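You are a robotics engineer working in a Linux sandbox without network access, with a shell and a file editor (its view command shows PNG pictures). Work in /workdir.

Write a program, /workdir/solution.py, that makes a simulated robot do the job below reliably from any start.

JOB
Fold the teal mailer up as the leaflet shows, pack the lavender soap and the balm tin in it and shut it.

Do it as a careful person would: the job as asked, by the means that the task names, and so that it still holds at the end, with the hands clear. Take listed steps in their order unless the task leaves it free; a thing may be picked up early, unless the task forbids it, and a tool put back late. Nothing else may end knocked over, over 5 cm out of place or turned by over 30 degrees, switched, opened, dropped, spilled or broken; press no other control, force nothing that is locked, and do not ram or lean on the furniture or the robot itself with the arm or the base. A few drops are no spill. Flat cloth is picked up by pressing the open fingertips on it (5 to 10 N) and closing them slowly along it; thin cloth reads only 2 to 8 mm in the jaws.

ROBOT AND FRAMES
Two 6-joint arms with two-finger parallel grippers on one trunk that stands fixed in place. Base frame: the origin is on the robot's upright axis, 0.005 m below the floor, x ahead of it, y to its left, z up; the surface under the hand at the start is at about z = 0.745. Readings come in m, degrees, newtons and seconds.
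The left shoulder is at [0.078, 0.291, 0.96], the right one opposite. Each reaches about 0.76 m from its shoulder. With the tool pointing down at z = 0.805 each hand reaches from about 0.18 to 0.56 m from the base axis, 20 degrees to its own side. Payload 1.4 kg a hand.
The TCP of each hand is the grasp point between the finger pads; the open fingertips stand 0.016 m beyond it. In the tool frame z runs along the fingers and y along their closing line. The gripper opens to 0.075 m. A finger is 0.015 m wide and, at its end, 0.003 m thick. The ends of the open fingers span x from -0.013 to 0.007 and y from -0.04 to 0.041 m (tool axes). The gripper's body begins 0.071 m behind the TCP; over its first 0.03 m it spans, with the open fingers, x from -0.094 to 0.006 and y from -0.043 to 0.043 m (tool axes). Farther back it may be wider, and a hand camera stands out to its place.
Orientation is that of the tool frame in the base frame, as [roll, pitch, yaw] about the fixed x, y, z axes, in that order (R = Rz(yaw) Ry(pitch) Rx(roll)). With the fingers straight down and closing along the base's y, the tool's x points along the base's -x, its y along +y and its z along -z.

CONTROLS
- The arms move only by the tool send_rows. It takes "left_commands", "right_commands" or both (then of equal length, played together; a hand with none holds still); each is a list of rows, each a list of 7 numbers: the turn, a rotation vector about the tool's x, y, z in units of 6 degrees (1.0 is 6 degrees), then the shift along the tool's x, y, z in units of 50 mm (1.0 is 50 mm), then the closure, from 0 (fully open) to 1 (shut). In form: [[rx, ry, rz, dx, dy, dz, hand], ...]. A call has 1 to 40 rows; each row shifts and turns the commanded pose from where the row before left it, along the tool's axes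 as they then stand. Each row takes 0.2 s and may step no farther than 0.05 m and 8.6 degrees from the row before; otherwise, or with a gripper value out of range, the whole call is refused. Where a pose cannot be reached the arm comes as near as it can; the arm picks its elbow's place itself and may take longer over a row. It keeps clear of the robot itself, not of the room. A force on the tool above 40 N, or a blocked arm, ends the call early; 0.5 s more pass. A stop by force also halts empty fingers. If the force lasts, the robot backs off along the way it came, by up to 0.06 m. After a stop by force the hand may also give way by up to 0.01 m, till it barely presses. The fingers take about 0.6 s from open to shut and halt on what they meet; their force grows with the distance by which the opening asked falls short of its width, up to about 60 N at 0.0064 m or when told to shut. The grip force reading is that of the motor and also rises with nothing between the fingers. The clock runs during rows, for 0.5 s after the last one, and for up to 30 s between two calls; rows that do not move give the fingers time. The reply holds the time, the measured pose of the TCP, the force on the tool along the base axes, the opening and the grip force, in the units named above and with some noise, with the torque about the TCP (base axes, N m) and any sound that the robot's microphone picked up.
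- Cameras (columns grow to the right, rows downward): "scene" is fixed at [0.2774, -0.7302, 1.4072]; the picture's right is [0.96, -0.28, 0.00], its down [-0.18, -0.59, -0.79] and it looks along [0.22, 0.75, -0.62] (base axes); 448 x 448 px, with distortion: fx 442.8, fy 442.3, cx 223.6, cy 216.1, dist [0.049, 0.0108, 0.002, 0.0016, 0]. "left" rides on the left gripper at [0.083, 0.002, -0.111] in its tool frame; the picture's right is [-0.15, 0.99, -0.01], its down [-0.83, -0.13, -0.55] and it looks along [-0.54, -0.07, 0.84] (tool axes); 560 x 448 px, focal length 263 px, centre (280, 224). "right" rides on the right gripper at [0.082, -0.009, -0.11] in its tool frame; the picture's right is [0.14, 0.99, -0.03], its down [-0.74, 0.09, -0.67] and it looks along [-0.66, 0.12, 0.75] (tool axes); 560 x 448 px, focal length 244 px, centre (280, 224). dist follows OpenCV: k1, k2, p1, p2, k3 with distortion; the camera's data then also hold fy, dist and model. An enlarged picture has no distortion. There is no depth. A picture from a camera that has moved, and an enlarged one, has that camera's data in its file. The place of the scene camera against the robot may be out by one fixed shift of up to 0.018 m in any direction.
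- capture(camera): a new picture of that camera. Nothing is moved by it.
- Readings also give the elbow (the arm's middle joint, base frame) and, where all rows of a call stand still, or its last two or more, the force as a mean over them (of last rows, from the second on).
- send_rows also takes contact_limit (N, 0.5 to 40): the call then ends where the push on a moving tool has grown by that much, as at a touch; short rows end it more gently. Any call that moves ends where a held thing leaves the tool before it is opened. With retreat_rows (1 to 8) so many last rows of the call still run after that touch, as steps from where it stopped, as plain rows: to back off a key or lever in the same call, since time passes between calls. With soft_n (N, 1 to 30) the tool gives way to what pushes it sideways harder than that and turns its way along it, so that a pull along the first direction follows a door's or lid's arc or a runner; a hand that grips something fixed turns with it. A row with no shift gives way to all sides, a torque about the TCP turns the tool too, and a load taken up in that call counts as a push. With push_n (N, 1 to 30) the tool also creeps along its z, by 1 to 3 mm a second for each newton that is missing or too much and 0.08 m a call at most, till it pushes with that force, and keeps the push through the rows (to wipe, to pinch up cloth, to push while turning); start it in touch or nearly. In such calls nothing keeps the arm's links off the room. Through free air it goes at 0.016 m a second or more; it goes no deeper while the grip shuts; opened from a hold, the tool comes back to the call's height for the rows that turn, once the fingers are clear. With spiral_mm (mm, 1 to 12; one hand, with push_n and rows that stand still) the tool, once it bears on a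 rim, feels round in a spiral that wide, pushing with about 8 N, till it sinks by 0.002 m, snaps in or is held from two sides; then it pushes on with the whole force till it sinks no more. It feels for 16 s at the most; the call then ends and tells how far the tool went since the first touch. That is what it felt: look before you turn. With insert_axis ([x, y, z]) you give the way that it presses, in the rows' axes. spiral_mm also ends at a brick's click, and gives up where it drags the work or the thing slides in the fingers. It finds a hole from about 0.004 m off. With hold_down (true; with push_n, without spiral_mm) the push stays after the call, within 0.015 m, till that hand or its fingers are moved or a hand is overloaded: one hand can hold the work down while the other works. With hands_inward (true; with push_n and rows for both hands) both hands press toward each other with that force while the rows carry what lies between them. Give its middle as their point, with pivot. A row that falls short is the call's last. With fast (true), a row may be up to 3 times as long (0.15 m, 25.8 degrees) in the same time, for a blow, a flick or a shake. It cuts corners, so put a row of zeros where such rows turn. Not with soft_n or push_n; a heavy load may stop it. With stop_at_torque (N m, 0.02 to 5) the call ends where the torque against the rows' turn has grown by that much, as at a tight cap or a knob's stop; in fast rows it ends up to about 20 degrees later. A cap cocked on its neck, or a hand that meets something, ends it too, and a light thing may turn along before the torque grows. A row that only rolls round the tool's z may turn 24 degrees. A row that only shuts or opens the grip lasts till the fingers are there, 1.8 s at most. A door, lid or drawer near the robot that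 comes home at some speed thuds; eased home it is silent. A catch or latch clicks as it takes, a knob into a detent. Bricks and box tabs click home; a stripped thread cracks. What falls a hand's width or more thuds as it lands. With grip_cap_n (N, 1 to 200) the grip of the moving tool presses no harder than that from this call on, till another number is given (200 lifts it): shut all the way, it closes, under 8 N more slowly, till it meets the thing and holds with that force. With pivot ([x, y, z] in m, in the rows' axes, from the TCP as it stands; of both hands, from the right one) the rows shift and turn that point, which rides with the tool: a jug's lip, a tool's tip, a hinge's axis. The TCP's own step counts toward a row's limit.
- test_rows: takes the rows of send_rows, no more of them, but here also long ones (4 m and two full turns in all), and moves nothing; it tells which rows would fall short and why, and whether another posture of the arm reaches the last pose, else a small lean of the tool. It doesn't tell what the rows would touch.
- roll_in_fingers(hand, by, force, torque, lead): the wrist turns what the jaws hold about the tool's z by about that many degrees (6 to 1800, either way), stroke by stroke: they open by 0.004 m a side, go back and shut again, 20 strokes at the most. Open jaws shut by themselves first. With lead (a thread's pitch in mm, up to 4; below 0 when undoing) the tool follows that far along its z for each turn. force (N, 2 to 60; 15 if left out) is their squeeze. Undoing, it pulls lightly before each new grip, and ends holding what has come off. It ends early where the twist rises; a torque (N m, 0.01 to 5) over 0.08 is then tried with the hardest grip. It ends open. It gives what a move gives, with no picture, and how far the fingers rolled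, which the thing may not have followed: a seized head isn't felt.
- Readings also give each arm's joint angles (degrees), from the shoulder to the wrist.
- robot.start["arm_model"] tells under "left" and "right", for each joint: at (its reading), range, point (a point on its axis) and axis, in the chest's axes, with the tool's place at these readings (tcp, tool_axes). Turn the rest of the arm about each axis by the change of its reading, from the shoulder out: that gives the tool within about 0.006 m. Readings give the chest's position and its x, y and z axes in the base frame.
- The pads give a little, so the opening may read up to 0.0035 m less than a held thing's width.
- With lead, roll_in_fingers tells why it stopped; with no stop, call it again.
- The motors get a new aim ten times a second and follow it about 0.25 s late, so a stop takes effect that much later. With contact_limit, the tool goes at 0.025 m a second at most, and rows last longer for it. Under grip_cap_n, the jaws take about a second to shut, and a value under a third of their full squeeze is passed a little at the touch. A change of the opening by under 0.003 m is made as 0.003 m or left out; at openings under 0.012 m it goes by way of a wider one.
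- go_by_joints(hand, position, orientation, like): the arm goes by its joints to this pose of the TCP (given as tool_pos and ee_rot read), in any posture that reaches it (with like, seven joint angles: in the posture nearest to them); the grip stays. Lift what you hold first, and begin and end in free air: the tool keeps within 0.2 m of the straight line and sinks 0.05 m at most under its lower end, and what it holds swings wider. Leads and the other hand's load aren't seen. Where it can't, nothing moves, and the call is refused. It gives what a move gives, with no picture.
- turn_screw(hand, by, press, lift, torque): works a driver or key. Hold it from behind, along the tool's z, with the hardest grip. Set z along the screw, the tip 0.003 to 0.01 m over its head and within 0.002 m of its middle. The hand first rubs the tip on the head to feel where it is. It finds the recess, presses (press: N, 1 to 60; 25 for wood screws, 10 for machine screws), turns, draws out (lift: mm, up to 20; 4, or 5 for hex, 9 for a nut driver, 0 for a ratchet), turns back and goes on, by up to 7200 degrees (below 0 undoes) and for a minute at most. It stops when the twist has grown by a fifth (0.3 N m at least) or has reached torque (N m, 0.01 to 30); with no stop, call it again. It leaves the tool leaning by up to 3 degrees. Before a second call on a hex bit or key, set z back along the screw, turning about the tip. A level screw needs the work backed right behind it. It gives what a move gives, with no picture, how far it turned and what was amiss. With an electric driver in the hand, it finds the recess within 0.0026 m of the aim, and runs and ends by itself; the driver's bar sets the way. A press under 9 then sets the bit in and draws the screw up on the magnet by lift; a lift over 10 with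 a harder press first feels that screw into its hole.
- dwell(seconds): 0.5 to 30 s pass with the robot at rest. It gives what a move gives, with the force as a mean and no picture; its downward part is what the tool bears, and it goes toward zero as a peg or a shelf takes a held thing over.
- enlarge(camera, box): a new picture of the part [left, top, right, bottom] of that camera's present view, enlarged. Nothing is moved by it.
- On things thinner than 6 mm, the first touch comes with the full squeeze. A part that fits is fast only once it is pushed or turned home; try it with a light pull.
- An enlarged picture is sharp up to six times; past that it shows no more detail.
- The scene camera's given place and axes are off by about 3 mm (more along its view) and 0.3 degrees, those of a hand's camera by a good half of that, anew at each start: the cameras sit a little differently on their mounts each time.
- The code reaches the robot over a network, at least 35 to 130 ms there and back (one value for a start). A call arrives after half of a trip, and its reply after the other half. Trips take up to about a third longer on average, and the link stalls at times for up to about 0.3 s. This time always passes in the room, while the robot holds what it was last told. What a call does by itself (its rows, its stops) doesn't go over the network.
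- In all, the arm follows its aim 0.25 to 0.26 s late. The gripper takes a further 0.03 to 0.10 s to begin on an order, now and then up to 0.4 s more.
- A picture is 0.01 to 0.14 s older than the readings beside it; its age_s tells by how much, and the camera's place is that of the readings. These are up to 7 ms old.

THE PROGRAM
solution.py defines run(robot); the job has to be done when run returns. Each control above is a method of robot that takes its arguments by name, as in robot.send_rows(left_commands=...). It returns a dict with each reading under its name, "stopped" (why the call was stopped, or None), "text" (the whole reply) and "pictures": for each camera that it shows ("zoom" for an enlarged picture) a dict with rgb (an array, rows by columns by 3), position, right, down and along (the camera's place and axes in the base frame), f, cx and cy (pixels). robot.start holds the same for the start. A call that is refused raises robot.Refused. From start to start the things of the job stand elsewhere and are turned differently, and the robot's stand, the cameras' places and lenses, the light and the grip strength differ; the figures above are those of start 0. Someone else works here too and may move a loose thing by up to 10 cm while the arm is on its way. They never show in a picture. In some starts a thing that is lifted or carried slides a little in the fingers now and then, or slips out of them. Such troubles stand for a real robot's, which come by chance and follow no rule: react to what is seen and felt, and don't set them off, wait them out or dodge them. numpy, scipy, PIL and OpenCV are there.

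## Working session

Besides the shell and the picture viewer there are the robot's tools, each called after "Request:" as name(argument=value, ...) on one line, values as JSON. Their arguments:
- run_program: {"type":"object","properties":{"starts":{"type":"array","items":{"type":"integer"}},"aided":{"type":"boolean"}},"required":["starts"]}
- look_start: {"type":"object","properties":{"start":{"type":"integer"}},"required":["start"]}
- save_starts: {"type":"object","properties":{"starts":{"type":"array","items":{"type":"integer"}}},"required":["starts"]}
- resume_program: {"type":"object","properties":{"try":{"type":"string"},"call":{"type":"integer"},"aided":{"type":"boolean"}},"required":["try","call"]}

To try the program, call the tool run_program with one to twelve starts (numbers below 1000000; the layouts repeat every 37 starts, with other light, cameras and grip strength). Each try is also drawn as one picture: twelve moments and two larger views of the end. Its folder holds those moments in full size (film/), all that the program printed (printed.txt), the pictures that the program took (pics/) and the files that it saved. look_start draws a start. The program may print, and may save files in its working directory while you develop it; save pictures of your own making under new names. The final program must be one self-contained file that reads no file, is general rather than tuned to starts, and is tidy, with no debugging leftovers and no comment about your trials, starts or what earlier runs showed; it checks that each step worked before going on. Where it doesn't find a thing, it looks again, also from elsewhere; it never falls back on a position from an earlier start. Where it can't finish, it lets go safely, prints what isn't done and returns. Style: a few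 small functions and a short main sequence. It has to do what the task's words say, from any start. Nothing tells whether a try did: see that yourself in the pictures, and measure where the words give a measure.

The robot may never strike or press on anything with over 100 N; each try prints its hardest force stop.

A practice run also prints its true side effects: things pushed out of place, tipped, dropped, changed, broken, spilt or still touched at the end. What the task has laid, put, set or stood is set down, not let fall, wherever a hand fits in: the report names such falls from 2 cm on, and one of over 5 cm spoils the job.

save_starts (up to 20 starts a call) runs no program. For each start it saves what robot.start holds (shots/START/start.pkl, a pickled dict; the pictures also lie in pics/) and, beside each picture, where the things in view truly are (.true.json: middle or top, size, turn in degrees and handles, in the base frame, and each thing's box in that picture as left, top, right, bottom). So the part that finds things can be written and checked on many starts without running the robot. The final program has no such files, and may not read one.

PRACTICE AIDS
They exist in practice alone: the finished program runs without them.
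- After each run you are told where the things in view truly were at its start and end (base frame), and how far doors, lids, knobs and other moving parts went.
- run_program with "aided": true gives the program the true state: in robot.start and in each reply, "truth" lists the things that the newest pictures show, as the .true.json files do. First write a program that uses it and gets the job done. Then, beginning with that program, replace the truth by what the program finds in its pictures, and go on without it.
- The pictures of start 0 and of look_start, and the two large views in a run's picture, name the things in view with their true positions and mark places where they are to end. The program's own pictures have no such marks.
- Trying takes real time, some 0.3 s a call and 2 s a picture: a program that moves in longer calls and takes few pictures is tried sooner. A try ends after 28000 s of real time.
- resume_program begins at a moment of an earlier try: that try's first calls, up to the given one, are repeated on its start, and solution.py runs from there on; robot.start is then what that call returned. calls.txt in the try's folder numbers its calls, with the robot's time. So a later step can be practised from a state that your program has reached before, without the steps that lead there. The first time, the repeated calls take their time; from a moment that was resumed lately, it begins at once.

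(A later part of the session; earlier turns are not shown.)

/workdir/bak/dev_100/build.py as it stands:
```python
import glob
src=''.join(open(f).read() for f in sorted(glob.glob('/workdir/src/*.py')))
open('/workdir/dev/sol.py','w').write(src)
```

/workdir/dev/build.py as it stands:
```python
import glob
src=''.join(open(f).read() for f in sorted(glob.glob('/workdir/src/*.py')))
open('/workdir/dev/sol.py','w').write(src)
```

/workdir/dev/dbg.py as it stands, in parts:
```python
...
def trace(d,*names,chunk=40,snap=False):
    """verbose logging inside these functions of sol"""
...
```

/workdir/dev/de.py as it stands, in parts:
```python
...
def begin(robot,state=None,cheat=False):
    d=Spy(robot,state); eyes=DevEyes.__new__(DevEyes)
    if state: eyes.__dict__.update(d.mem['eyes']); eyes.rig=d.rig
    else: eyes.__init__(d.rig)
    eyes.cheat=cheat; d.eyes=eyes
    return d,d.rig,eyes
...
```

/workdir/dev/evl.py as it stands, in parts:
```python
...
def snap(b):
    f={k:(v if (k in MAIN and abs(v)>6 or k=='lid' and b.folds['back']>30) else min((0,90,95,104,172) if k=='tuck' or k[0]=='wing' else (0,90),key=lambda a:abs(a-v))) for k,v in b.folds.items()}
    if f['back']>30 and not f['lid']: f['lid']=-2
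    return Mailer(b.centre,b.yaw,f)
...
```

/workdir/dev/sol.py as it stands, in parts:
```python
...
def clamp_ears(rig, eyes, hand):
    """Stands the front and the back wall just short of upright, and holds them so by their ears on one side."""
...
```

```bash
cd /workdir && cat src/c_mailer.py src/d_eyes.py
```

```text
# ---------------------------------------------------------------- the mailer's shape

def cut_out():
    """The blank's panels: parent, a point on the crease, the crease's axis, and the outline (mm).

    x runs to the mailer's right and y toward its lid. A side panel's name ends in the sign of its x.
    """
    def whole(half):
        return half + [(-x, y) for x, y in half[::-1]]

    panels = {
        "base": (None, None, None, whole([(88.3, -56.5), (88.3, 56.5)])),
        "front": ("base", -56.5 * Y, -X, whole([(4, -111.3), (9, -115), (11, -121.5), (85, -121.5), (85, -56.5)])),
        "back": ("base", 56.5 * Y, X, whole([(85, 56.5), (85, 121.4)])),
        "lid": ("back", 121.4 * Y, X, whole([(77, 121.4), (77, 231.1)])),
        "tuck": ("lid", 231.1 * Y, X,
                 whole([(72.3, 231.1), (72.3, 270), (70.5, 278), (66.5, 284.5), (60, 288.7), (52, 290.3)])),
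    }
    ear = [(85, 60), (134, 60), (137.5, 64), (137.5, 103.5), (113, 117.3), (85, 119.3)]
    for s in (1, -1):
        for name, parent, crease, outline in (
                ("front ear", "front", 85, [(x, -y) for x, y in ear[::-1]]),
                ("back ear", "back", 85, ear),
                ("outer", "base", 88.3, [(88.3, -57.8), (153.3, -57.8), (153.3, 57.8), (88.3, 57.8)]),
                ("top", ("outer", s), 153.3, [(153.3, -53.5), (160, -53.5), (160, 53.5), (153.3, 53.5)]),
                ("inner", ("top", s), 160, [(160, -53.3), (223.5, -50.5), (223.5, 50.5), (160, 53.3)]),
                ("wing", "lid", 77, [(77, 124.5), (95, 130), (104, 135.6), (116, 147.3), (132.7, 171),
                                     (132.7, 205.3), (77, 224.5)])):
            panels[name, s] = (parent, s * crease * X, -s * Y, [(s * x, y) for x, y in outline][::s])
    return panels


def carries(crease, panel):
    return panel == crease or panel is not None and carries(crease, PANELS[panel][0])


def rims():
    """Points along the panels' outlines: each one's panel, place, and step to the next."""
    rows = []
    for number, panel in enumerate(PANELS.values()):
        corners = np.c_[panel[3], np.zeros(len(panel[3]))] * MM
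        for a, b in zip(corners, np.roll(corners, -1, 0)):
            count = int(np.linalg.norm(b - a) / (5 * MM)) + 1
            rows += [(number, a + (b - a) * i / count, (b - a) / count) for i in range(count)]
    return [np.array(column) for column in zip(*rows)]


PANELS = cut_out()
CREASES = list(PANELS)[1:]
RIM_PANEL, RIM_PLACE, RIM_STEP = rims()
MOVES_WITH = np.array([[True] * 4 + [carries(crease, panel) for crease in CREASES] for panel in PANELS])


class Mailer:
    """Where the mailer is, and how far each crease is folded (degrees)."""

    def __init__(self, centre, yaw, folds=(), tilt=np.eye(3)):
        self.centre, self.yaw, self.tilt = np.array(centre, float), yaw, tilt
        self.folds = {**dict.fromkeys(CREASES, 0), **dict(folds)}
        self.frames = {"base": (rot(Z, yaw) @ tilt, self.centre)}

    def changed(self, by):
        """The mailer with its place (mm), its yaw and its folds changed by these amounts."""
        return Mailer(self.centre + by[:3] * MM, self.yaw + by[3], zip(CREASES, list(self.folds.values()) + by[4:]))

    def folded(self, folds):
        return Mailer(self.centre, self.yaw, {**self.folds, **folds}, self.tilt)

    def apart(self, other):
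        """How far the two differ in place (mm) and in yaw."""
        return np.array([np.linalg.norm(self.centre - other.centre) / MM, abs(wrap(self.yaw - other.yaw))])

    def tipped(self, point, axis, angle):
        """The mailer turned about a line that is given in its own axes."""
        tilt = self.tilt @ rot(axis, angle)
        return Mailer(self.at(*point) - rot(Z, self.yaw) @ tilt @ point * MM, self.yaw, self.folds, tilt)

    def frame(self, panel="base"):
        if panel not in self.frames:
            parent, crease, axis, _ = PANELS[panel]
            axes, origin = self.frame(parent)
            turned = axes @ rot(axis, self.folds[panel])
            self.frames[panel] = turned, origin + (axes - turned) @ crease * MM
        return self.frames[panel]

    def twists(self):
        """The motion that one unit of each amount of `changed` gives."""
        hinges = [(self.axes(panel) @ PANELS[panel][2], self.at(*PANELS[panel][1], panel)) for panel in CREASES]
        return np.vstack([shifts(np.eye(3)), turns(Z, self.centre), turns(*map(np.array, zip(*hinges)))])

    def axes(self, panel="base"):
        return self.frame(panel)[0]

    def at(self, x, y, z=0, panel="base"):
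        """Where a point of the flat blank (mm) is when it rides with that panel."""
        axes, origin = self.frame(panel)
        return origin + axes @ np.array([x, y, z]) * MM


def on_blank(x, y):
    return any(cv2.pointPolygonTest(np.float32(panel[3]), (x, y), False) >= 0 for panel in PANELS.values())


# Places well inside the flat blank's outline.
SPOTS = MM * np.array([(x, y, 0) for x in range(-210, 211, 15) for y in range(-105, 280, 15)
                       if all(on_blank(x + i, y + j) for i in (-12, 12) for j in (-12, 12))])


# ---------------------------------------------------------------- seeing

class View:
    """A picture, the pose of its camera, and which of its pixels show the mailer or the table."""

    def __init__(self, picture, arm=None):
        self.arm, self.q, self.heading = (arm, arm.q, arm.heading) if arm else (None, None, None)
        holding = arm and (arm.load.any() or arm.opening > arm.gap + 1)
        self.doubt = np.repeat([3.5, 1.8] if holding else [1, 0.25] if arm else [1, 0.02], 3)
        self.f, self.middle = picture["f"], np.array([picture["cx"], picture["cy"]]) - 0.5
        axes = matrix(rotvec(np.column_stack([picture["right"], picture["down"], picture["along"]])))
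        self.given = self.position, self.axes = np.array(picture["position"]), axes
        self.rgb = cv2.GaussianBlur(np.float32(picture["rgb"]), (0, 0), 0.7)
        red, green, blue = np.moveaxis(self.rgb, 2, 0)
        self.hue = green - red
        self.teal = (self.hue > 0.13 * (green + red + 15)) & (blue > red) & (blue - green < 1.2 * self.hue)
        warm = red - blue > 0.13 * (red + blue + 15)
        self.wood = warm & (red - blue > 0.4 * np.median(np.r_[(red - blue)[warm], 0]))

    def place(self, errors):
        """Corrects the camera's pose by these errors; gives the twist that one unit of each stands for."""
        self.position, self.axes = self.given
        twists = np.zeros((0, 6))
        if self.arm:
            terms = self.arm.error_terms(self.q, self.heading)
            tcp, frame = self.arm.forward(self.q)[:2]
            true_tcp, true_frame, points, axes = self.arm.forward(self.q + terms @ errors[6:])
            turn = true_frame @ frame.T
            self.position, self.axes = true_tcp + turn @ (self.position - tcp), turn @ self.axes
            twists = np.degrees(terms.T) @ turns(axes, points)
        self.nudge(errors[:6])
        return np.vstack([self.twists(), twists])

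    def twists(self):
        return np.vstack([shifts(self.axes.T), turns(self.axes.T, self.position)])

    def nudge(self, by):
        """Shifts (mm) and turns (degrees) the camera along its own axes."""
        self.position, self.axes = self.position + self.axes @ by[:3] * MM, self.axes @ matrix(np.radians(by[3:]))

    def project(self, points):
        local = (points - self.position) @ self.axes
        depth = np.maximum(local[..., 2:], 0.01)
        return self.middle + self.f * local[..., :2] / depth, depth[..., 0]

    def on_level(self, pixels, z):
        rays = np.c_[(pixels - self.middle) / self.f, np.ones(len(pixels))] @ self.axes.T
        return self.position + rays * (z - self.position[2]) / np.minimum(rays[:, 2:], -0.01)

    def silhouette(self, box):
        """The mailer's mask in this picture, and its rims on the faces that are turned to the camera."""
        axes, origins = (np.array(part) for part in zip(*map(box.frame, PANELS)))
        facing = np.sign(np.sum((self.position - origins) * axes[..., 2], 1))[RIM_PANEL, None]
        points = origins[RIM_PANEL] + np.einsum("nij,nj->ni", axes[RIM_PANEL], RIM_PLACE + facing * 1.5 * MM * Z)
        steps = np.einsum("nij,nj->ni", axes[RIM_PANEL], RIM_STEP)
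        pixels, mask = np.int32(16 * self.project(points)[0]), np.zeros(self.teal.shape, np.uint8)
        for panel in range(len(PANELS)):
            cv2.fillPoly(mask, [pixels[RIM_PANEL == panel]], 1, shift=4)
        return mask, points + steps / 2, steps * facing

    def agreement(self, box):
        """The teal that the mailer's silhouette covers, less the table that it covers (cm2)."""
        inside = self.silhouette(box)[0] > 0
        pixel = self.project(box.centre)[1] / self.f * 100
        return (1.1 * self.teal[inside].sum() - 0.9 * self.wood[inside].sum() - 0.1 * inside.sum()) * pixel ** 2

    def misses(self, box, reach):
        """How far (mm) the seen outline lies outside the mailer's: misses, weights, and their slopes."""
        mask, points, steps = self.silhouette(box)
        pixels, depth = self.project(points)
        across = (self.project(points + steps)[0] - pixels) @ [[0, 1], [-1, 0]]
        length, size = np.linalg.norm(across, axis=1), depth / self.f / MM
        across /= length[:, None] + 1e-9
        keep = (depth > 0.05) & (pixels > 4).all(1) & (pixels < np.array(mask.shape[::-1]) - 5).all(1)
        for out in (2, 2 + 2 / size[:, None], 2 + 4 / size[:, None]):
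            keep &= sample(mask, pixels + out * across) == 0
        points, pixels, across, length, size = (a[keep] for a in (points, pixels, across, length, size))

        def along(image, offsets, order=0):
            return sample(image, pixels[:, None] + offsets[..., None] * across[:, None], order)

        stride = np.maximum(reach / size / 24, 0.25)
        teal = cv2.morphologyEx(np.uint8(self.teal), cv2.MORPH_CLOSE, np.ones((5, 5))) if reach > 12 else self.teal
        outward, inward = (along(teal, s * stride[:, None] * np.arange(24)) > 0 for s in (1, -1))
        miss = stride * (np.cumprod(outward, 1).sum(1) - np.cumprod(~inward, 1).sum(1))
        hue = along(self.hue, miss[:, None] + np.arange(-2.5, 3), 1)
        contrast = hue[:, :1] - hue[:, -1:]
        miss += np.where(contrast[:, 0] > 8, np.clip((hue - hue[:, -1:]) / np.maximum(contrast, 8), 0, 1).sum(1) - 3, 0)
        on_table = along(self.wood, np.maximum(miss, 0)[:, None] + [2, 4]).any(1)
        weight = np.select([on_table, miss > 0], [1, 0.5], 0.3 * np.exp(-(miss * size / 2.5) ** 2))
        pull = np.c_[across, -np.sum(across * (pixels - self.middle), 1) / self.f] @ self.axes.T / MM
        wrench = np.hstack([pull, np.cross(points, pull)])
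        return (miss * size, weight * length * size / 5, wrench @ box.twists().T * MOVES_WITH[RIM_PANEL[keep]],
                -wrench @ self.twists().T)


def sample(image, pixels, order=0):
    return map_coordinates(image, [pixels[..., 1], pixels[..., 0]], order=order)


# The mailer found, the information matrix, and how much of its outline (mm) was matched and missed.
Fit = namedtuple("Fit", "box information matched missed")


def fit(views, box, spread):
    """Fits the mailer's outline to the views. Spread tells how far off it and then each camera may be."""
    count = MOVES_WITH.shape[1]
    change = np.zeros(len(spread))
    poses = [(view.position, view.axes) for view in views]
    for scale in (20, 14, 10, 7, 5, 3.5, 2.5, 2, 1.5, 1.5):
        information, pull, matched, missed = np.zeros((len(spread),) * 2), 0, 0, 0
        for number, view in enumerate(views):
            miss, weight, by_box, by_camera = view.misses(box.changed(change[:count]), 4 * scale)
            slopes = np.hstack([by_box, np.kron(np.eye(len(views))[number], by_camera)])
            matched, missed = matched + 5 * weight @ (abs(miss) < 2.5), missed + 5 * weight @ (abs(miss) >= 2.5)
            weighted = slopes.T * weight / (1 + (miss / scale) ** 2) / (2.5 * scale)
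            information, pull = information + weighted @ slopes, pull + weighted @ miss
        prior = np.diag(np.maximum(spread, 1e-3) ** -2.0)
        change += np.linalg.solve(information + prior, pull - prior @ change) * (spread > 0)
        for view, pose, by in zip(views, poses, change[count:].reshape(-1, 6)):
            view.position, view.axes = pose
            view.nudge(by)
    return Fit(box.changed(change[:count]), information, matched, missed)


def search_blank(views, z):
    """The flat blank's place, roughly: where its outline covers the most teal and the least table."""
    cell, half = 5 * MM, 62
    grid = np.dstack([*np.mgrid[-0.2:1:cell, -0.8:0.8:cell], np.full((240, 320), z)])
    evidence = sum(sample(np.float32(view.teal) - view.wood, view.project(grid)[0]) for view in views)
    centres, found = grid[half:-half, half:-half], []
    for yaw in range(0, 360, 4):
        stencil = np.zeros((2 * half + 1,) * 2, np.float32)
        for panel in PANELS.values():
            cv2.fillPoly(stencil, [np.int32(panel[3] @ rot(Z, yaw)[1::-1, :2].T * MM / cell + half + 0.5)], 1)
        score = cv2.matchTemplate(evidence, stencil, cv2.TM_CCORR)
        found.append((score.max(), yaw, centres.reshape(-1, 3)[score.argmax()]))
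    _, yaw, centre = max(found, key=lambda entry: entry[0])
    return Mailer(centre, yaw)


Thing = namedtuple("Thing", "centre yaw")
HEIGHT = {"soap": 22 * MM, "tin": 18 * MM}


def sightings(view, name, floor):
    """Bright patches of the shape, size and colour of the soap's label or the tin's top."""
    red, green, blue = np.moveaxis(view.rgb, 2, 0)
    for image in (green, 1.5 * (green - blue) + 40 if name == "tin" else 400 * blue / (green + blue + 9) - 50):
        for level in range(40, 250, 7):
            for contour in cv2.findContours(np.uint8(image > level), cv2.RETR_LIST, cv2.CHAIN_APPROX_NONE)[0]:
                area = -cv2.contourArea(contour, True)
                if area < 80 or area < 0.8 * cv2.contourArea(cv2.convexHull(contour)):
                    continue
                rim = cv2.convexHull(np.float32(view.on_level(contour[:, 0], floor + HEIGHT[name])[:, :2] / MM))
                centre, sides, yaw = cv2.minAreaRect(rim)
                (short, long), filled = sorted(sides), cv2.contourArea(rim) / (np.prod(sides) + 1)
                pixels = contour[:, 0] - contour[:, 0].mean(0)
                inside, beyond = (np.median([sample(c, contour[:, 0] + k * pixels) for c in (red, green, blue)], 1) + 5
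                                  for k in (-0.15, 0.1))
                if name == "tin":
                    fits = 40 < short and long < min(62, 1.15 * short) and filled < 0.85 and inside[2] < 0.8 * min(inside[:2])
                else:
                    fits = (33 < short < 60 and 1.4 < long / short < 2.1 and filled > 0.86 and beyond[2] > 0.98 * beyond[1]
                            and beyond[0] > 0.85 * beyond[1])
                if fits:
                    yield Thing(np.r_[np.array(centre) * MM, floor], yaw + 90 * (sides[0] < sides[1]))


def spot(view, name, floor):
    """The thing as this view shows it, or None."""
    things = [thing for thing in sightings(view, name, floor) if 0.1 < thing.centre[0] < 0.72 and abs(thing.centre[1]) < 0.7]
    alike = max(([b for b in things if np.linalg.norm(a.centre - b.centre) < 4 * MM] for a in things), key=len, default=[])
    return alike[len(alike) // 2] if len(alike) > 1 else None


class Eyes:
    """Keeps track of the mailer, and learns from the flat blank how far off the cameras and the arms are."""

    PARTS = {"scene": slice(0, 6), "left": slice(6, 26), "right": slice(26, 46)}
    HAND_SPREAD = [2, 2, 2, 0.2, 0.2, 0.2, 1, 1, 1, 2, 2, 2, 0.08, 0.04, 0.04, 0.2, 0.2, 0.3, 0.2, 0.3]

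    def __init__(self, rig):
        self.rig, self.box = rig, Mailer([0.38, 0, 0.744], 0)
        self.things, self.latest = dict.fromkeys(HEIGHT), []
        self.overview = View(rig.robot.start["pictures"]["scene"])
        self.errors = np.r_[np.zeros(12), Arm.USUAL_ERRORS, np.zeros(6), Arm.USUAL_ERRORS]
        self.covariance = np.diag(np.square([10, 10, 10, 0.3, 0.3, 0.3] + 2 * self.HAND_SPREAD))

    @property
    def floor(self):
        return self.box.centre[2] - 1.5 * MM

    def view(self, camera, centre=None, radius=None):
        """A new picture: of a hand's camera, or of the scene camera round that place."""
        if camera in SIDE:
            view = View(self.rig.robot.capture(camera=camera)["pictures"][camera], self.rig[camera])
        else:
            pixel, depth = self.overview.project(centre)
            half, size = self.overview.f * radius / depth, self.overview.teal.shape[::-1]
            part = np.clip([pixel - half, pixel + half], 0, size).astype(int).ravel().tolist()
            view = View(self.rig.robot.enlarge(camera=camera, box=part)["pictures"]["zoom"])
        view.place(self.errors[self.PARTS[camera]])
        return view

    def views(self, centre, radius):
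        return [self.view(camera, centre, radius) for camera in self.PARTS]

    def calibrate(self, views):
        """Improves the errors' estimate by views of the flat blank; tells whether they show enough of it."""
        blank, measured = self.box, []
        for view in views:
            found = fit([view], blank, np.r_[np.zeros(20), np.repeat([20, 4], 3)])
            if found.matched > 2 * found.missed + 150:
                jitter = np.diag(np.repeat([0.7, 0.13 if view.arm else 0.02], 3) ** 2)
                weight = np.linalg.inv(np.linalg.inv(found.information[20:, 20:] + 1e-3 * np.eye(6)) + jitter)
                measured.append((view, blank.axes().T @ (view.position - blank.centre), blank.axes().T @ view.axes, weight))
        if any(sum(entry[0].arm is arm for entry in measured) < 2 for arm in self.rig.arms.values()):
            return False
        prior, change = np.linalg.inv(block_diag(self.covariance, np.diag([900, 900, 100, 25]))), np.zeros(50)
        for tolerance in (100, 50, 25, 12, 6, 4, 4, 4):
            box = blank.changed(np.r_[change[46:], np.zeros(len(CREASES))])
            information, pull = prior, -prior @ change
            for view, position, axes, weight in measured:
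                part, twists = self.PARTS[view.arm.name if view.arm else "scene"], np.zeros((50, 6))
                twists[part], twists[46:] = view.place(self.errors[part] + change[part]), -box.twists()[:4]
                slopes = np.linalg.solve(view.twists().T, twists.T)
                miss = np.r_[view.axes.T @ (box.at(*position / MM) - view.position) / MM,
                             np.degrees(rotvec(view.axes.T @ box.axes() @ axes))]
                weighted = slopes.T @ weight / (1 + miss @ weight @ miss / tolerance ** 2)
                information, pull = information + weighted @ slopes, pull + weighted @ miss
            change += np.linalg.solve(information, pull)
        self.box, self.errors, self.covariance = box, self.errors + change[:46], np.linalg.inv(information)[:46, :46]
        for hand in SIDE:
            self.rig[hand].errors = self.errors[self.PARTS[hand]][6:]
        return True

    def look(self, expected):
        """Finds the mailer near the state that it is expected in, or farther off if it has been moved."""
        moved, turned = expected.apart(self.box)
        play = [min(4 + abs(angle - self.box.folds[crease]) / 2, 10) if angle and crease in ("front", "back", "lid") else 0
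                for crease, angle in expected.folds.items()]
        self.latest = views = self.views(expected.at(0, 30, 40), 0.33)
        spread = np.concatenate([[10 + moved / 5] * 2, [0, 4 + turned / 5], play, *(view.doubt for view in views)])
        found = fit(list(map(copy, views)), expected, spread)
        if found.missed > 0.4 * found.matched or found.box.apart(expected)[0] > 18:
            around = [expected.changed(np.r_[x, y, np.zeros(18)]) for x in range(-100, 101, 20) for y in range(-100, 101, 20)]
            other = fit(list(map(copy, views)), max(around, key=self.agreement), spread)
            found = max(found, other, key=lambda entry: entry.matched - entry.missed / 2 - entry.box.apart(expected)[0])
        self.box = found.box
        return self.box

    def agreement(self, box):
        return sum(view.agreement(box) for view in self.latest)

    def judge(self, crease, *angles):
        """Sets a crease to the one of these angles that the last look speaks for."""
        self.box = max((self.box.folded({crease: angle}) for angle in angles), key=self.agreement)
        return self.box.folds[crease]

    def find_blank(self):
        self.box = search_blank(self.views(self.box.centre, 0.55), self.box.centre[2])
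        return self.look(self.box)

    def notice(self, view, name):
        self.things[name] = spot(view, name, self.floor)
        return self.things[name]
```

```bash
cd /workdir && cat dev/de.py dev/dbg.py dev/full.py dev/sm dev/lg dev/off.py dev/show.py
```

```text
# dev: real Eyes with comparison against truth
from dbg import *
import time
TN={'soap':'lavender soap','tin':'balm tin'}
_vi=View.__init__
def vi(self,picture,arm=None):
    _vi(self,picture,arm); self.picture=picture
View.__init__=vi
def pack_view(v): return (v.picture,v.arm and v.arm.name,v.q,v.heading)
def diff(b,t,g=None):
    o=f"d{(t.axes().T@(b.centre-t.centre)*1000).round(1)} dy{wrap(b.yaw-t.yaw):.1f} "
    return ' '.join(o.split())+' '+' '.join(f"{short(k)}{b.folds[k]:.0f}/{t.folds[k]:.0f}" for k in CREASES if abs(b.folds[k]-t.folds[k])>2.5)
class DevEyes(Eyes):
    cheat=False; gauge=(np.zeros(3),0,np.zeros(3)); nl=0
    def truth(s):
        d=s.rig.robot
        if 'teal mailer' not in d.T: return None
        t=d.box(); dc,dy,c0=s.gauge
        return Mailer(c0+dc+rot(Z,dy)@(t.centre-c0),t.yaw+dy,t.folds)
    def views(s,*a):
        s.last=super().views(*a); return s.last
    def calibrate(s,views):
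        d=s.rig.robot; t0=time.time(); rec=dict(views=[pack_view(v) for v in views],box=s.box,errors=s.errors,cov=s.covariance)
        pickle.dump(rec,open(f'cal{d.n}.pk','wb'))
        ok=super().calibrate(views); s.gauge=DevEyes.gauge; t=s.truth()
        print(f'[{d.n}] calibrated {ok}',t and diff(s.box,t))
        for k,p in s.PARTS.items(): print('    ',k,' '.join(f'{v:.2f}' for v in s.errors[p]))
        if t: s.gauge=(s.box.centre-t.centre,wrap(s.box.yaw-t.yaw),t.centre)
        s.calibrated=True; return ok
    def look(s,expected,*a,**k):
        d=s.rig.robot; before=s.box; b=super().look(expected,*a,**k); t=s.truth(); who=sys._getframe(1).f_code.co_name
        if not s.__dict__.get('calibrated',d.n>60): pass
        elif t:
            d.log(who); print('      look',diff(b,t))
            pickle.dump(dict(views=[pack_view(v) for v in s.last],doubt=[v.doubt for v in s.last],errors=s.errors,before=before,expected=expected,truth=t,tilt=d.T['teal mailer']['tilt'],who=who,hands={h:(s.rig[h].now,s.rig[h].opening) for h in SIDE}),open(f'look{d.n:04d}.pk','wb'))
            if s.cheat: s.box=Mailer(np.r_[t.centre[:2],before.centre[2]],t.yaw,t.folds)
        else: print(f"[{d.n}] {who} box{(b.centre*1000).round().astype(int)} y{b.yaw:.0f} "+' '.join(f"{short(k)}{v:.0f}" for k,v in b.folds.items() if abs(v)>2.5))
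        return s.box
    def judge(s,k,*a):
        print('judge',short(k),[round(s.agreement(s.box.folded({k:x}))-s.agreement(s.box.folded({k:a[0]}))) for x in a[1:]]); return super().judge(k,*a)
    def notice(s,view,name):
        th=super().notice(view,name); d=s.rig.robot; t=d.T.get(TN[name])
        print(f'[{d.n}] notice',name,view.arm and view.arm.name,th and ((th.centre[:2]*1000).round(),round(th.yaw)),t and (t['centre'],t['yaw'],t['tilt']))
        if not th and view.arm: pickle.dump(dict(view=pack_view(view),errors=s.errors,floor=s.floor,name=name),open(f'miss{d.n:04d}.pk','wb'))
        return th
def begin(robot,state=None,cheat=False):
    d=Spy(robot,state); eyes=DevEyes.__new__(DevEyes)
    if state: eyes.__dict__.update(d.mem['eyes']); eyes.rig=d.rig
    else: eyes.__init__(d.rig)
    eyes.cheat=cheat; d.eyes=eyes
    return d,d.rig,eyes
def mark(d,name):
    d.mem['eyes']={k:v for k,v in d.eyes.__dict__.items() if k not in('rig','last','latest')}; d.mark(name)
def steps(rig,eyes):
    S=sol; m=rig.robot.mem; A=rig,eyes; h=lambda:m['h']; o=lambda:OTHER[m['h']]
    def front(): m['h']=front_hand(eyes.box); S.raise_front(*A,h())
    return dict(a=lambda:S.lay_out(*A),b=front,c=lambda:S.raise_back(*A,o()),d=lambda:(S.fold_ears(*A,h()),S.hand_over(*A,h()),S.fold_ears(*A,o())),
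        e=lambda:(S.clamp_ears(*A,o()),S.fold_side(*A,h())),f=lambda:(S.leave_side(*A,o()),S.fold_side(*A,o()),S.leave_side(*A,h(),o())),
        g=lambda:S.pack_both(*A),h=lambda:S.fold_wings(*A),i=lambda:S.tuck_in(*A),j=lambda:S.press_lid(*A))
def chain(robot,state=None,upto='z',cheat=False,pre=None):
    import traceback
    d,rig,eyes=begin(robot,state,cheat)
    if pre: pre(d)
    try:
        for k,f in steps(rig,eyes).items():
            if (state[-1] if state else '')<k<=upto: f(); mark(d,k); d.snap(k,at=eyes.box.centre+.05*Z,w=.25 if k<'e' else .17)
    except Exception as e:
        print('EXC',repr(e),[f'{f.name}:{f.lineno}' for f in traceback.extract_tb(e.__traceback__)[1:]]); d.log('exc',list(SIDE)); d.snap('exc',at=eyes.box.centre+.05*Z,w=.25)
    return d
def tab(d,hand,tag=''):
    s=-SIDE[hand]; b=d.eyes.truth(); o,t,i=np.radians([b.folds[n,s] for n in('outer','top','inner')]); a=d.rig[hand]
    p=88.3+65*np.exp(1j*o)+6.7*np.exp(1j*(o+t))+66*np.exp(1j*(o+t+i)); R=b.axes().T
    key=np.array([p.real/.3,p.imag/.25,b.folds['front']/2,b.folds['back']/2,a.opening/.5,a.force[2]/10])
    if np.abs(key-d.mem.get('tab',0)).max()<1 and not tag.startswith('!'): return
    d.mem['tab']=key
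    ax=R@a.now.axes; tilt=np.degrees(np.arcsin(ax[2,1]*np.sign(ax[0,1])*-s)); yw=np.degrees(np.arcsin(ax[1,1]*np.sign(ax[0,1])*s))
    print(' '.join(f"[{d.n}] {tag} tab {p.real:.1f},{p.imag:.1f} o{np.degrees(o):.1f} t{np.degrees(t):.0f} F{b.folds['front']:.0f} B{b.folds['back']:.0f} g{a.opening:.1f}/{d.r[hand+'_finger_force']:.0f}N tip{(R@(a.now.tip-b.centre)*1000*[s,1,1]).round().astype(int)} f{(R@a.force*[s,1,1]).round().astype(int)}".split()).replace('[ ','['))

def tabtrace(d,*names,chunk=40):
    for n in names:
        def w(rig,box,hand,*a,f=getattr(sol,n),n=n):
            old=d.chunk; d.chunk=chunk; d.hook=lambda:tab(d,hand,n[:5])
            try: return f(rig,box,hand,*a)
            finally: d.hook=None; d.chunk=old
        setattr(sol,n,w)
import sys,os,builtins,pickle; sys.path.insert(0,'/workdir/dev')
import sol
from geo import *
def print(*a):
    if 'runs' not in os.getcwd(): return builtins.print(*a)
    for f in ('log.txt',):
        with open(f,'a') as o: builtins.print(*a,file=o)
NAMES={'front wall':'front','back wall':'back','lid':'lid','tuck flap':'tuck'}
for w,s in(('left',-1),('right',1)):
    for a,b in(('front ear','front ear'),('back ear','back ear'),('outer wall','outer'),('wall top','top'),('inner wall','inner'),('lid wing','wing')): NAMES[w+' '+a]=(b,s)
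def short(k): return k[0].upper() if isinstance(k,str) else ''.join(w[0] for w in k[0].split())+'+-'[k[1]<0]
class Spy:
    """wraps robot: counts calls, keeps truth"""
    def __init__(s,robot,state=None,fresh=0):
        s.robot=robot; s.start=robot.start; s.Refused=robot.Refused; s.pics=[]; s.verbose=False; s.hook=None; s.chunk=40; s.n=0; s.T={}; s.mem={}; s.r=robot.start
        if state:
            arms,s.sc,s.n,s.T,s.mem=pickle.load(open('/workdir/runs/'+state+'.pkl','rb')); s.rig=Rig.__new__(Rig); s.rig.__dict__.update(arms); s.rig.robot=s; s.rig.__dict__.setdefault('clicks',0); [a.__dict__.setdefault('wanted',(*a.command,a.gap)) for a in s.rig.arms.values()]
        else: s.sc=robot.start['pictures']['scene']; s.rig=Rig(s)
        s.take(robot.start)
        if fresh:
            s.n=fresh
            for a in s.rig.arms.values(): a.read(robot.start); a.gap=0 if robot.start[a.name+'_finger_force']>10 else a.opening; a.give_in()
        if state: s.rig.read(robot.start); s.rig.anchor(); s.rig.send({h:[a.wanted] for h,a in s.rig.arms.items()})
    def take(s,r):
        for t in r.get('truth') or []: s.T[t['name']]=t
    def __getattr__(s,name):
        def call(**kw):
            n=max([len(v) for k,v in kw.items() if k.endswith('_commands')]+[0])
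            if n>s.chunk:
                for i in range(0,n,s.chunk):
                    r=call(**{k:v[i:i+s.chunk] if k.endswith('_commands') else v for k,v in kw.items()})
                    if r['stopped']: break
                return r
            r=getattr(s.robot,name)(**kw); s.n+=1; s.take(r)
            if 'left_tool_pos' in r: s.r=r
            ex={k:v for k,v in r.items() if not(k.startswith(('left_','right_','chest','left joints','right joints','stopped in')) or k in('text','time_s','truth','pictures','stops so far')) and v}
            if ex: print('   #',s.n,str(ex)[:260])
            if s.verbose and name=='send_rows': [a.read(r) for a in s.rig.arms.values()]; s.log('.',[h for h in SIDE if h+'_commands' in kw])
            if s.hook and name in('send_rows','dwell'): [a.read(r) for a in s.rig.arms.values()]; s.hook()
            return r
        return call
    def mark(s,name):
        pickle.dump(({k:v for k,v in s.rig.__dict__.items() if k!='robot'},s.sc,s.n,s.T,s.mem),open(name+'.pkl','wb')); print('MARK',os.path.basename(os.getcwd())+'/'+name,'call',s.n)
    def box(s):
        m=s.T['teal mailer']; b=Mailer(m['centre'],m['yaw'],{NAMES[k[12:]]:t['now'] for k,t in s.T.items() if 'now' in t})
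        P=[(b.at(*PANELS[NAMES[t['name'][12:]]][1]+([0,np.mean([min(p[1] for p in PANELS[NAMES[t['name'][12:]]][3]),max(p[1] for p in PANELS[NAMES[t['name'][12:]]][3])]),0] if not isinstance(NAMES[t['name'][12:]],str) else 0),NAMES[t['name'][12:]]),t['pivot']) for t in s.r.get('truth') or [] if 'now' in t and 'ear' not in t['name'] and 'wing' not in t['name']]
        if len(P)>2 and m['tilt']<2:
            a,c=(np.array([b.centre]+[p[i] for p in P]) for i in(0,1)); a0,c0=a-a.mean(0),c-c.mean(0)
            d=np.clip(np.degrees(np.cross(a0,c0)[:,2].sum()/(a0[:,:2]**2).sum()),-.5,.5); b=Mailer(b.centre,b.yaw+d,b.folds)
        return b
    def log(s,tag='',hs=()):
        o=f"[{s.n}] {tag} "
        if 'teal mailer' not in s.T: return print(o)
        m=s.T['teal mailer']; b=s.box(); o+=f"box{(b.centre*1000).round().astype(int)} y{b.yaw:.0f} t{m['tilt']} "
        for h in ([hs] if isinstance(hs,str) else hs):
            a=s.rig[h]; o+=f"{h[0]}{(b.axes().T@(a.now.tip-b.centre)*1000).round().astype(int)} e{(b.axes().T@(a.now.tip-a.aim.tip)*1000).round().astype(int)} f{(b.axes().T@s.r[h+'_wrist_force']).round().astype(int)} g{a.opening:.1f} "
        for t in s.r.get('truth') or []:
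            if t['name'] in('lavender soap','balm tin') and np.linalg.norm(t['centre']-b.centre)<.12: o+=t['name'].split()[1]+str((b.axes().T@(t['centre']-b.centre)*1000).round().astype(int))+' '
        o=' '.join(o.split()).replace('[ ','[')+' '+' '.join(f"{short(k)}{v:.0f}" for k in PANELS for v in [b.folds.get(k,0)] if abs(v)>1.4)
        key=np.array(re.findall(r'-?\d+',o)[1:],float); old=s.__dict__.get('key',[])
        if tag=='.' and len(old)==len(key) and abs(key-old).max()<2: return
        s.key=key; print(o)
    def add(s,I,tag):
        I=cv2.resize(I,(int(I.shape[1]*336/I.shape[0]),336),interpolation=cv2.INTER_AREA); c=(I.shape[1]-336)//2; I=np.ascontiguousarray(I[:,c:c+336]); cv2.putText(I,f'{s.n} {tag}',(3,14),0,0.5,(255,0,0),1)
        s.pics.append(I); k=(len(s.pics)-1)//12
        for d in('','/workdir/tmp/'): sheet(s.pics[12*k:],f'{d}sheet{k}.png')
    def snap(s,tag='',w=0.17,at=None,cam='scene'):
        if cam!='scene': im=s.capture(camera=cam)['pictures'][cam]
        else:
            sc=s.sc; d=(s.box().centre+0.05*Z if at is None else at)-sc['position']; z=d@sc['along']; u=sc['cx']+sc['f']*d@sc['right']/z; v=sc['cy']+sc['f']*d@sc['down']/z; k=sc['f']*w/z
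            hh,ww=sc['rgb'].shape[:2]; k=min(k,hh/2-1); u=np.clip(u,k,ww-k); v=np.clip(v,k,hh-k)
            im=s.enlarge(camera='scene',box=[int(u-k),int(v-k),int(u+k),int(v+k)])['pictures']['zoom']
        s.add((255*(im['rgb']/255)**.7).astype(np.uint8),tag)
    def draw(s,tag='',az=200,el=30,w=0.17):
        b=s.box(); s.add(render(b,[(s.rig[h].now,s.rig[h].opening) for h in SIDE],b.centre+0.06*Z,az,el,w),tag)
class TrueEyes:
    def __init__(s,d): s.d=d; s.box=d.box()
    def look(s,*a,**k):
        s.box=s.d.box(); s.d.log('look',list(SIDE)); return s.box
    def find(s,name):
        s.d.capture(camera='scene'); t=s.d.T[{'soap':'lavender soap','tin':'balm tin'}[name]]; return namedtuple('Thing','centre yaw')(np.array(t['centre']),t['yaw'])

def trace(d,*names,chunk=40,snap=False):
    """verbose logging inside these functions of sol"""
    for n in names:
        def w(*a,f=getattr(sol,n),n=n,**k):
            old=d.verbose,d.chunk; d.verbose,d.chunk=True,chunk; print('>',n)
            try: return f(*a,**k)
            finally:
                d.verbose,d.chunk=old
                if snap: d.snap(n)
        setattr(sol,n,w)
import sys; sys.path.insert(0,'/workdir/dev')
from de import *
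def run(robot):
    chain(robot)
#!/usr/bin/env python3
# sm N : only anomalies + state at marks of the last N runs
import sys,re,glob,os
def tidy(t):
    t=re.sub(r' (o|t|i|fe|be)[+-](8[6-9]|9[0-4])(?=\s|$)','',t).replace('array','').replace(' t0 ',' '); return re.sub(r' +',' ',t)
for d in sorted(glob.glob('/workdir/runs/*'),key=lambda p:[int(x) for x in re.findall(r'\d+',p)])[-int(sys.argv[1]):]:
    t=open(d+'/log.txt').read() if os.path.exists(d+'/log.txt') else ''
    t=re.sub(r'\n +(scene|left|right) .*','',t); t=re.sub(r'\n +look',' |',t); out=[]; last=''; marks=''; J=''
    for l in t.split('\n'):
        if l.startswith('MARK'): marks+=' '+l.split('/')[1].replace(' call ','')
        elif l.startswith('judge'): J+=' '+l.split(' ',2)[2].strip('[]')
        elif 'click' in l and 'stopped' not in l: marks+='*'*l.count('click')
        elif 'calibrated' in l:
            if 'False' in l: out.append(l)
        elif 'notice' in l:
            if re.search(r'(left|right) None',l): marks+='?'
        elif ' box[' in l and ' exc ' not in l and '] . ' not in l:
            last=l; e=l.split('|')[1] if '|' in l else 'd[0 0 0] dy0'; n=[float(x) for x in re.findall(r'-?\d+\.?\d*',e)[:4]]
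            bad=max(map(abs,n[:2]))>4.5 or abs(n[3])>1.6 or any(abs(int(a)-int(b))>(6 if k[0] in 'BL' else 15) for k,a,b in re.findall(r'([A-Z]|[a-z]+[+-])(-?\d+)/(-?\d+)',e))
            if bad: out.append(l)
            elif 'clamp_ears' in l: marks+='('+' '.join(re.findall(r' [FB]\d+',l.split('|')[0])).strip()+')'
        elif l.strip():
            if l.startswith('EXC') and last not in out: out.append(last)
            out.append(l.replace(' (the readings are from after the stop)','').replace('; the commanded pose is now the measured one','')[:220])
    print('===',os.path.basename(d),tidy(marks),'J',J)
    for l in out+([] if 'EXC' in t else ['END '+last.split('|')[0]]): print(tidy(l))
#!/usr/bin/env python3
# lg N [from-mark] : logs of the last N runs, compact
import sys,re,glob,os
for d in sorted(glob.glob('/workdir/runs/*'),key=lambda p:[int(x) for x in re.findall(r'\d+',p)])[-int(sys.argv[1]) if len(sys.argv)>1 else -1:]:
    t=open(d+'/log.txt').read() if os.path.exists(d+'/log.txt') else ''
    t=re.sub(r'\n +(scene|left|right) .*','',t); t=re.sub(r'\n +look',' |',t); t=re.sub(r'\nMARK \S+/(\w+) call (\d+)',r'  <\1 \2>',t)
    t=re.sub(r' (o|t|i|fe|be)[+-](8[7-9]|9[0-3])(?=\s)','',t).replace('array','').replace(' t0 ',' '); t=re.sub(r' +',' ',t)
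    if len(sys.argv)>2:
        m=re.search(r'<%s \d+>'%sys.argv[2],t)
        if m: t=t[m.start():]
    print('===',os.path.basename(d)); print(t.rstrip())
# offline: load a state, dry-run steps with an ideal robot, report margins / singularities / clearances
import sys; sys.path.insert(0,'/workdir/dev')
from de import *
def load(state):
    arms,sc,n,T,mem=pickle.load(open('/workdir/runs/'+state+'.pkl','rb')); return arms['arms'],mem
def lk(run,n): return pickle.load(open(f'/workdir/runs/{run}/look{n:04d}.pk','rb'))
import glob
_A={}
def records(pat='*'):
    for f in sorted(glob.glob(f'/workdir/runs/{pat}/look*.pk')):
        L=pickle.load(open(f,'rb')); L['id']=f.split('/')[-2]+'/'+f[-7:-3]; yield L
def views_of(L):
    if not _A: _A.update(arms(0))
    V=[]
    for (pic,h,q,hd),d in zip(L['views'],L['doubt']):
        v=View(pic,h and _A[h]); v.q,v.heading=q,hd; v.doubt=np.repeat([3.5,1.8],3) if d[0]>1.5 else d; v.place(L['errors'][Eyes.PARTS[h or 'scene']]); V.append(v)
    return V
def overlay(v,*boxes,n=336):
    I=(255*(v.picture['rgb']/255)**.7).astype(np.uint8).copy()
    for b,c in zip(boxes,((255,0,0),(255,255,0))): cv2.drawContours(I,cv2.findContours(v.silhouette(b)[0],cv2.RETR_LIST,cv2.CHAIN_APPROX_NONE)[0],-1,c,1)
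    return cv2.resize(I,(n*5//4,n),interpolation=cv2.INTER_AREA)
from off import *
ims=[]
for a in sys.argv[1:]:
    r,n=a.split('/'); L=lk(r,int(n))
    for v in views_of(L):
        I=(255*(v.picture['rgb']/255)**.7).astype(np.uint8).copy(); m=v.silhouette(L['truth'])[0]
        I[(m>0)&v.wood]=(255,128,0); I[(m==0)&v.teal]=(0,255,255); I[(m>0)&~v.wood&~v.teal]+=np.uint8([30,0,40])
        ims.append(cv2.resize(I,(400,320),interpolation=cv2.INTER_AREA))
sheet(ims,cols=3)
```

```bash
cd /workdir && python3 dev/build.py && cp dev/sol.py solution.py
dev/lg 1 c | head -60; ls runs | tail -8
```

```text
=== 105_start11
<c 200>
[205] square_up box[380 -5 740] y-90 t1 F70 B82 L4 | d[-0.8 3.3 0. ] dy-0.3 
[209] square_up box[380 -3 740] y-91 F70 B79 L8 | d[0.9 0.5 0. ] dy-0.1 
[227] fold_ears box[383 -3 740] y-91 F56 B75 L14 | d[-0.1 -0.1 0. ] dy0.0 
judge be- [-24]
judge fe- [-8]
[238] square_up box[386 -5 740] y-90 F56 B79 L9 | d[ 1. -0.4 0. ] dy0.3 
[242] square_up box[386 -4 740] y-90 F56 B79 L8 | d[ 2.1 -0.5 0. ] dy-0.0 
[261] fold_ears box[385 -3 740] y-90 F56 B78 L10 fe+21 | d[ 0.6 -0.1 0. ] dy-0.1 fe+90/21
judge be+ [-28]
judge fe+ [-5] <d 261>
[293] clamp_ears box[385 -5 740] y-90 F56 B89 L-3 fe+21 | d[ 0.7 -0.5 0. ] dy-0.1 fe+90/21
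 # 304 {'stopped': 'stopped in row 22 (left hand): the held thing left the tool; the commanded pose is now the measured one'}
 # 307 {'stopped': 'stopped in row 1 (left hand): the held thing left the tool; the commanded pose is now the measured one'}
EXC Failure('an inner side wall does not roll down') ['<lambda>:58', 'fold_side:1196', 'pinch_side:1155', 'require:26']
[332] exc box[389 -7 740] y-92 l[-85 20 27] e[1 5 9] f[0 -1 7] g22.1 r[82 16 1] e[3 2 0] f[2 0 11] g2.2 F56 B90 L-3 fe+21 be-94 t-43 i-116
103_start5
104_start5
105_start1
105_start10
105_start11
105_start3
105_start6
105_start8
```

Request:
run_program(starts=[0])

```text
start 0: the program ran to its end; ended at 666 s after 481 calls; force stops 0; side effects: none; picture: runs/106_start0/film.png
truly, at the start (base frame, m): teal mailer middle [0.424, 0.087, 0.747], turned 111.0 degrees; lavender soap middle [0.304, -0.266, 0.756], turned 176.0 degrees; teal mailer inside top [0.421, 0.086, 0.748], turned 111.0 degrees; balm tin middle [0.436, 0.391, 0.754], turned -72.0 degrees; teal mailer right back ear middle [0.304, 0.159, 0.747], turned to 0.0 degrees (shut 90.0, open 0.0); teal mailer right lid wing middle [0.224, 0.119, 0.747], turned to 0.0 degrees (shut 90.0, open 0.0); teal mailer right outer wall middle [0.382, 0.201, 0.747], turned to -0.0 degrees (shut 90.0, open 0.0); teal mailer right wall top middle [0.369, 0.234, 0.747], turned to 0.0 degrees (shut 90.0, open 0.0); teal mailer back wall middle [0.341, 0.056, 0.747], turned to -0.0 degrees (shut 90.0, open 0.0); teal mailer left lid wing middle [0.295, -0.07, 0.747], turned to 0.0 degrees (shut 90.0, open 0.0); teal mailer right inner wall middle [0.357, 0.267, 0.747], turned to 0.0 degrees (shut 90.0, open 0.0); teal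 mailer lid middle [0.259, 0.025, 0.747], turned to -0.0 degrees (shut 90.0, open 0.0); teal mailer tuck flap middle [0.181, -0.005, 0.747], turned to -0.0 degrees (shut 90.0, open 0.0); teal mailer left back ear middle [0.381, -0.047, 0.747], turned to 0.0 degrees (shut 90.0, open 0.0); teal mailer right front ear middle [0.468, 0.221, 0.747], turned to -0.0 degrees (shut 90.0, open 0.0); teal mailer front wall middle [0.507, 0.119, 0.747], turned to 0.0 degrees (shut 90.0, open 0.0)
truly, at the end (base frame, m): teal mailer left wall top middle [0.353, 0.075, 0.812], turned to 83.2 degrees (shut 90.0, open 0.0); teal mailer right wall top middle [0.42, -0.082, 0.812], turned to 89.5 degrees (shut 90.0, open 0.0); teal mailer left outer wall middle [0.352, 0.078, 0.78], turned to 89.6 degrees (shut 90.0, open 0.0); teal mailer left inner wall middle [0.355, 0.072, 0.781], turned to 96.1 degrees (shut 90.0, open 0.0); teal mailer right outer wall middle [0.421, -0.085, 0.78], turned to 89.6 degrees (shut 90.0, open 0.0); teal mailer right inner wall middle [0.418, -0.078, 0.78], turned to 89.9 degrees (shut 90.0, open 0.0); teal mailer right lid wing middle [0.415, -0.069, 0.786], turned to 103.3 degrees (shut 90.0, open 0.0); teal mailer front wall middle [0.334, -0.026, 0.779], turned to 89.2 degrees (shut 90.0, open 0.0); teal mailer lid middle [0.387, -0.003, 0.81], turned to 91.2 degrees (shut 90.0, open 0.0)
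truly, parts that move: teal mailer right back ear turns from 90 (shut) to 0 (open) degrees: 0 at the start, -1.4 to 172 on the way, 89.5 at the end; teal mailer right lid wing turns from 90 (shut) to 0 (open) degrees: 0 at the start, 0 to 172 on the way, 103.3 at the end; teal mailer right outer wall turns from 90 (shut) to 0 (open) degrees: -0 at the start, -0 to 90.4 on the way, 89.6 at the end; teal mailer right wall top turns from 90 (shut) to 0 (open) degrees: 0 at the start, 0 to 99.2 on the way, 89.5 at the end; teal mailer back wall turns from 90 (shut) to 0 (open) degrees: -0 at the start, -1 to 107.9 on the way, 91.2 at the end; teal mailer left lid wing turns from 90 (shut) to 0 (open) degrees: 0 at the start, 0 to 172 on the way, 94.3 at the end; teal mailer right inner wall turns from 90 (shut) to 0 (open) degrees: 0 at the start, 0 to 106.8 on the way, 89.9 at the end; teal mailer lid turns from 90 (shut) to 0 (open) degrees: -0 at the start, -7.7 to 91.2 on the way, 91.2 at the end
```

View /workdir/runs/106_start0/film.png

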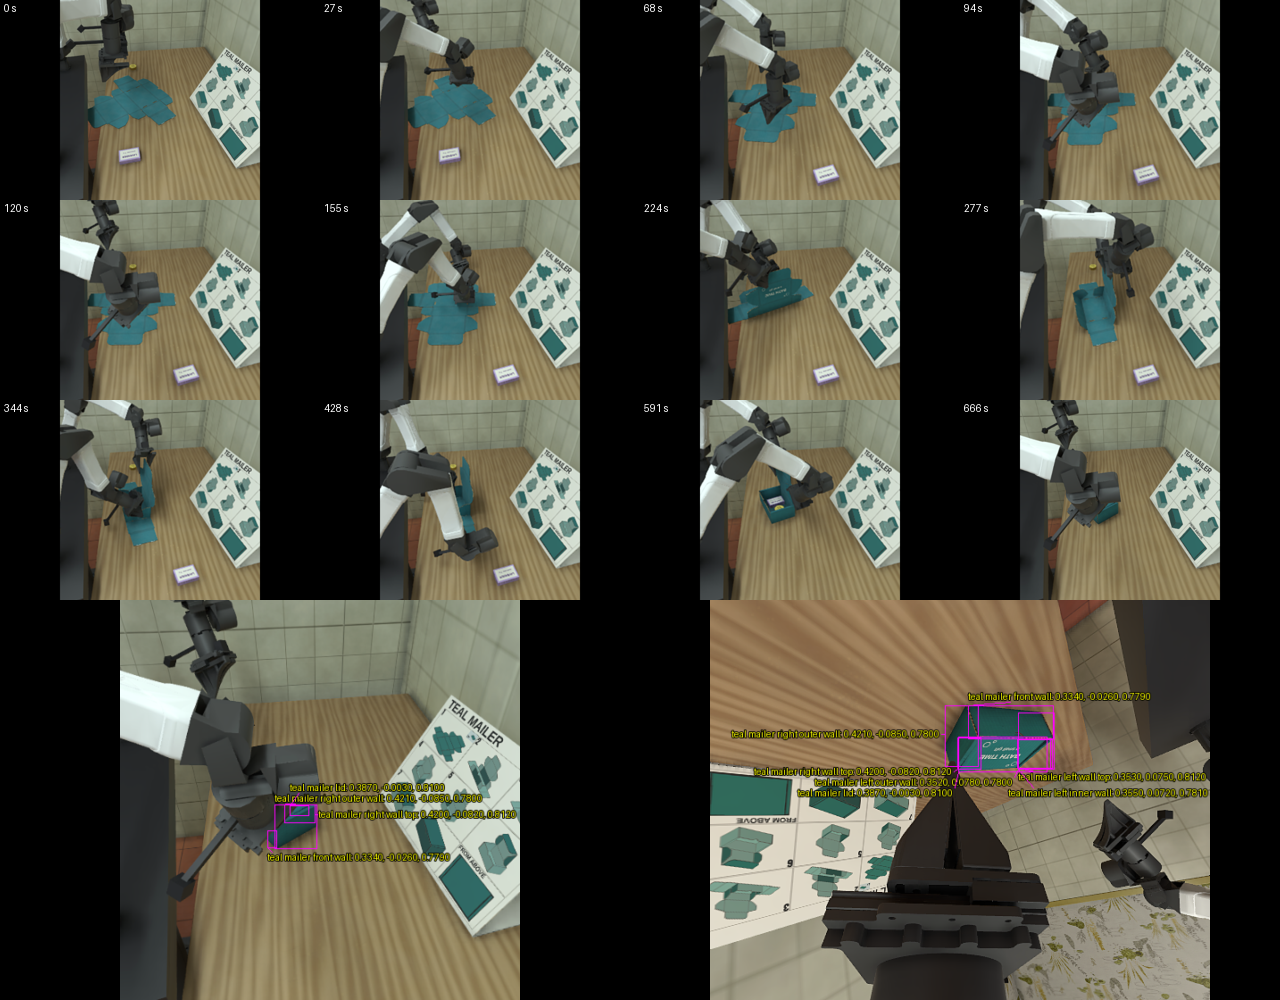

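```bash
cd /workdir && cat runs/106_start0/printed.txt; cat > solution.py <<'E'
import sys; sys.path.insert(0,'/workdir/dev')
from de import *
def run(robot):
    def pre(d):
        trace(d,'clamp_ears',chunk=4)
    d,rig,eyes=begin(robot,'105_start8/d'); pre(d)
    sol.clamp_ears(rig,eyes,OTHER[d.mem['h']]); d.snap('clamp')
E
```

```text
(no output)
```

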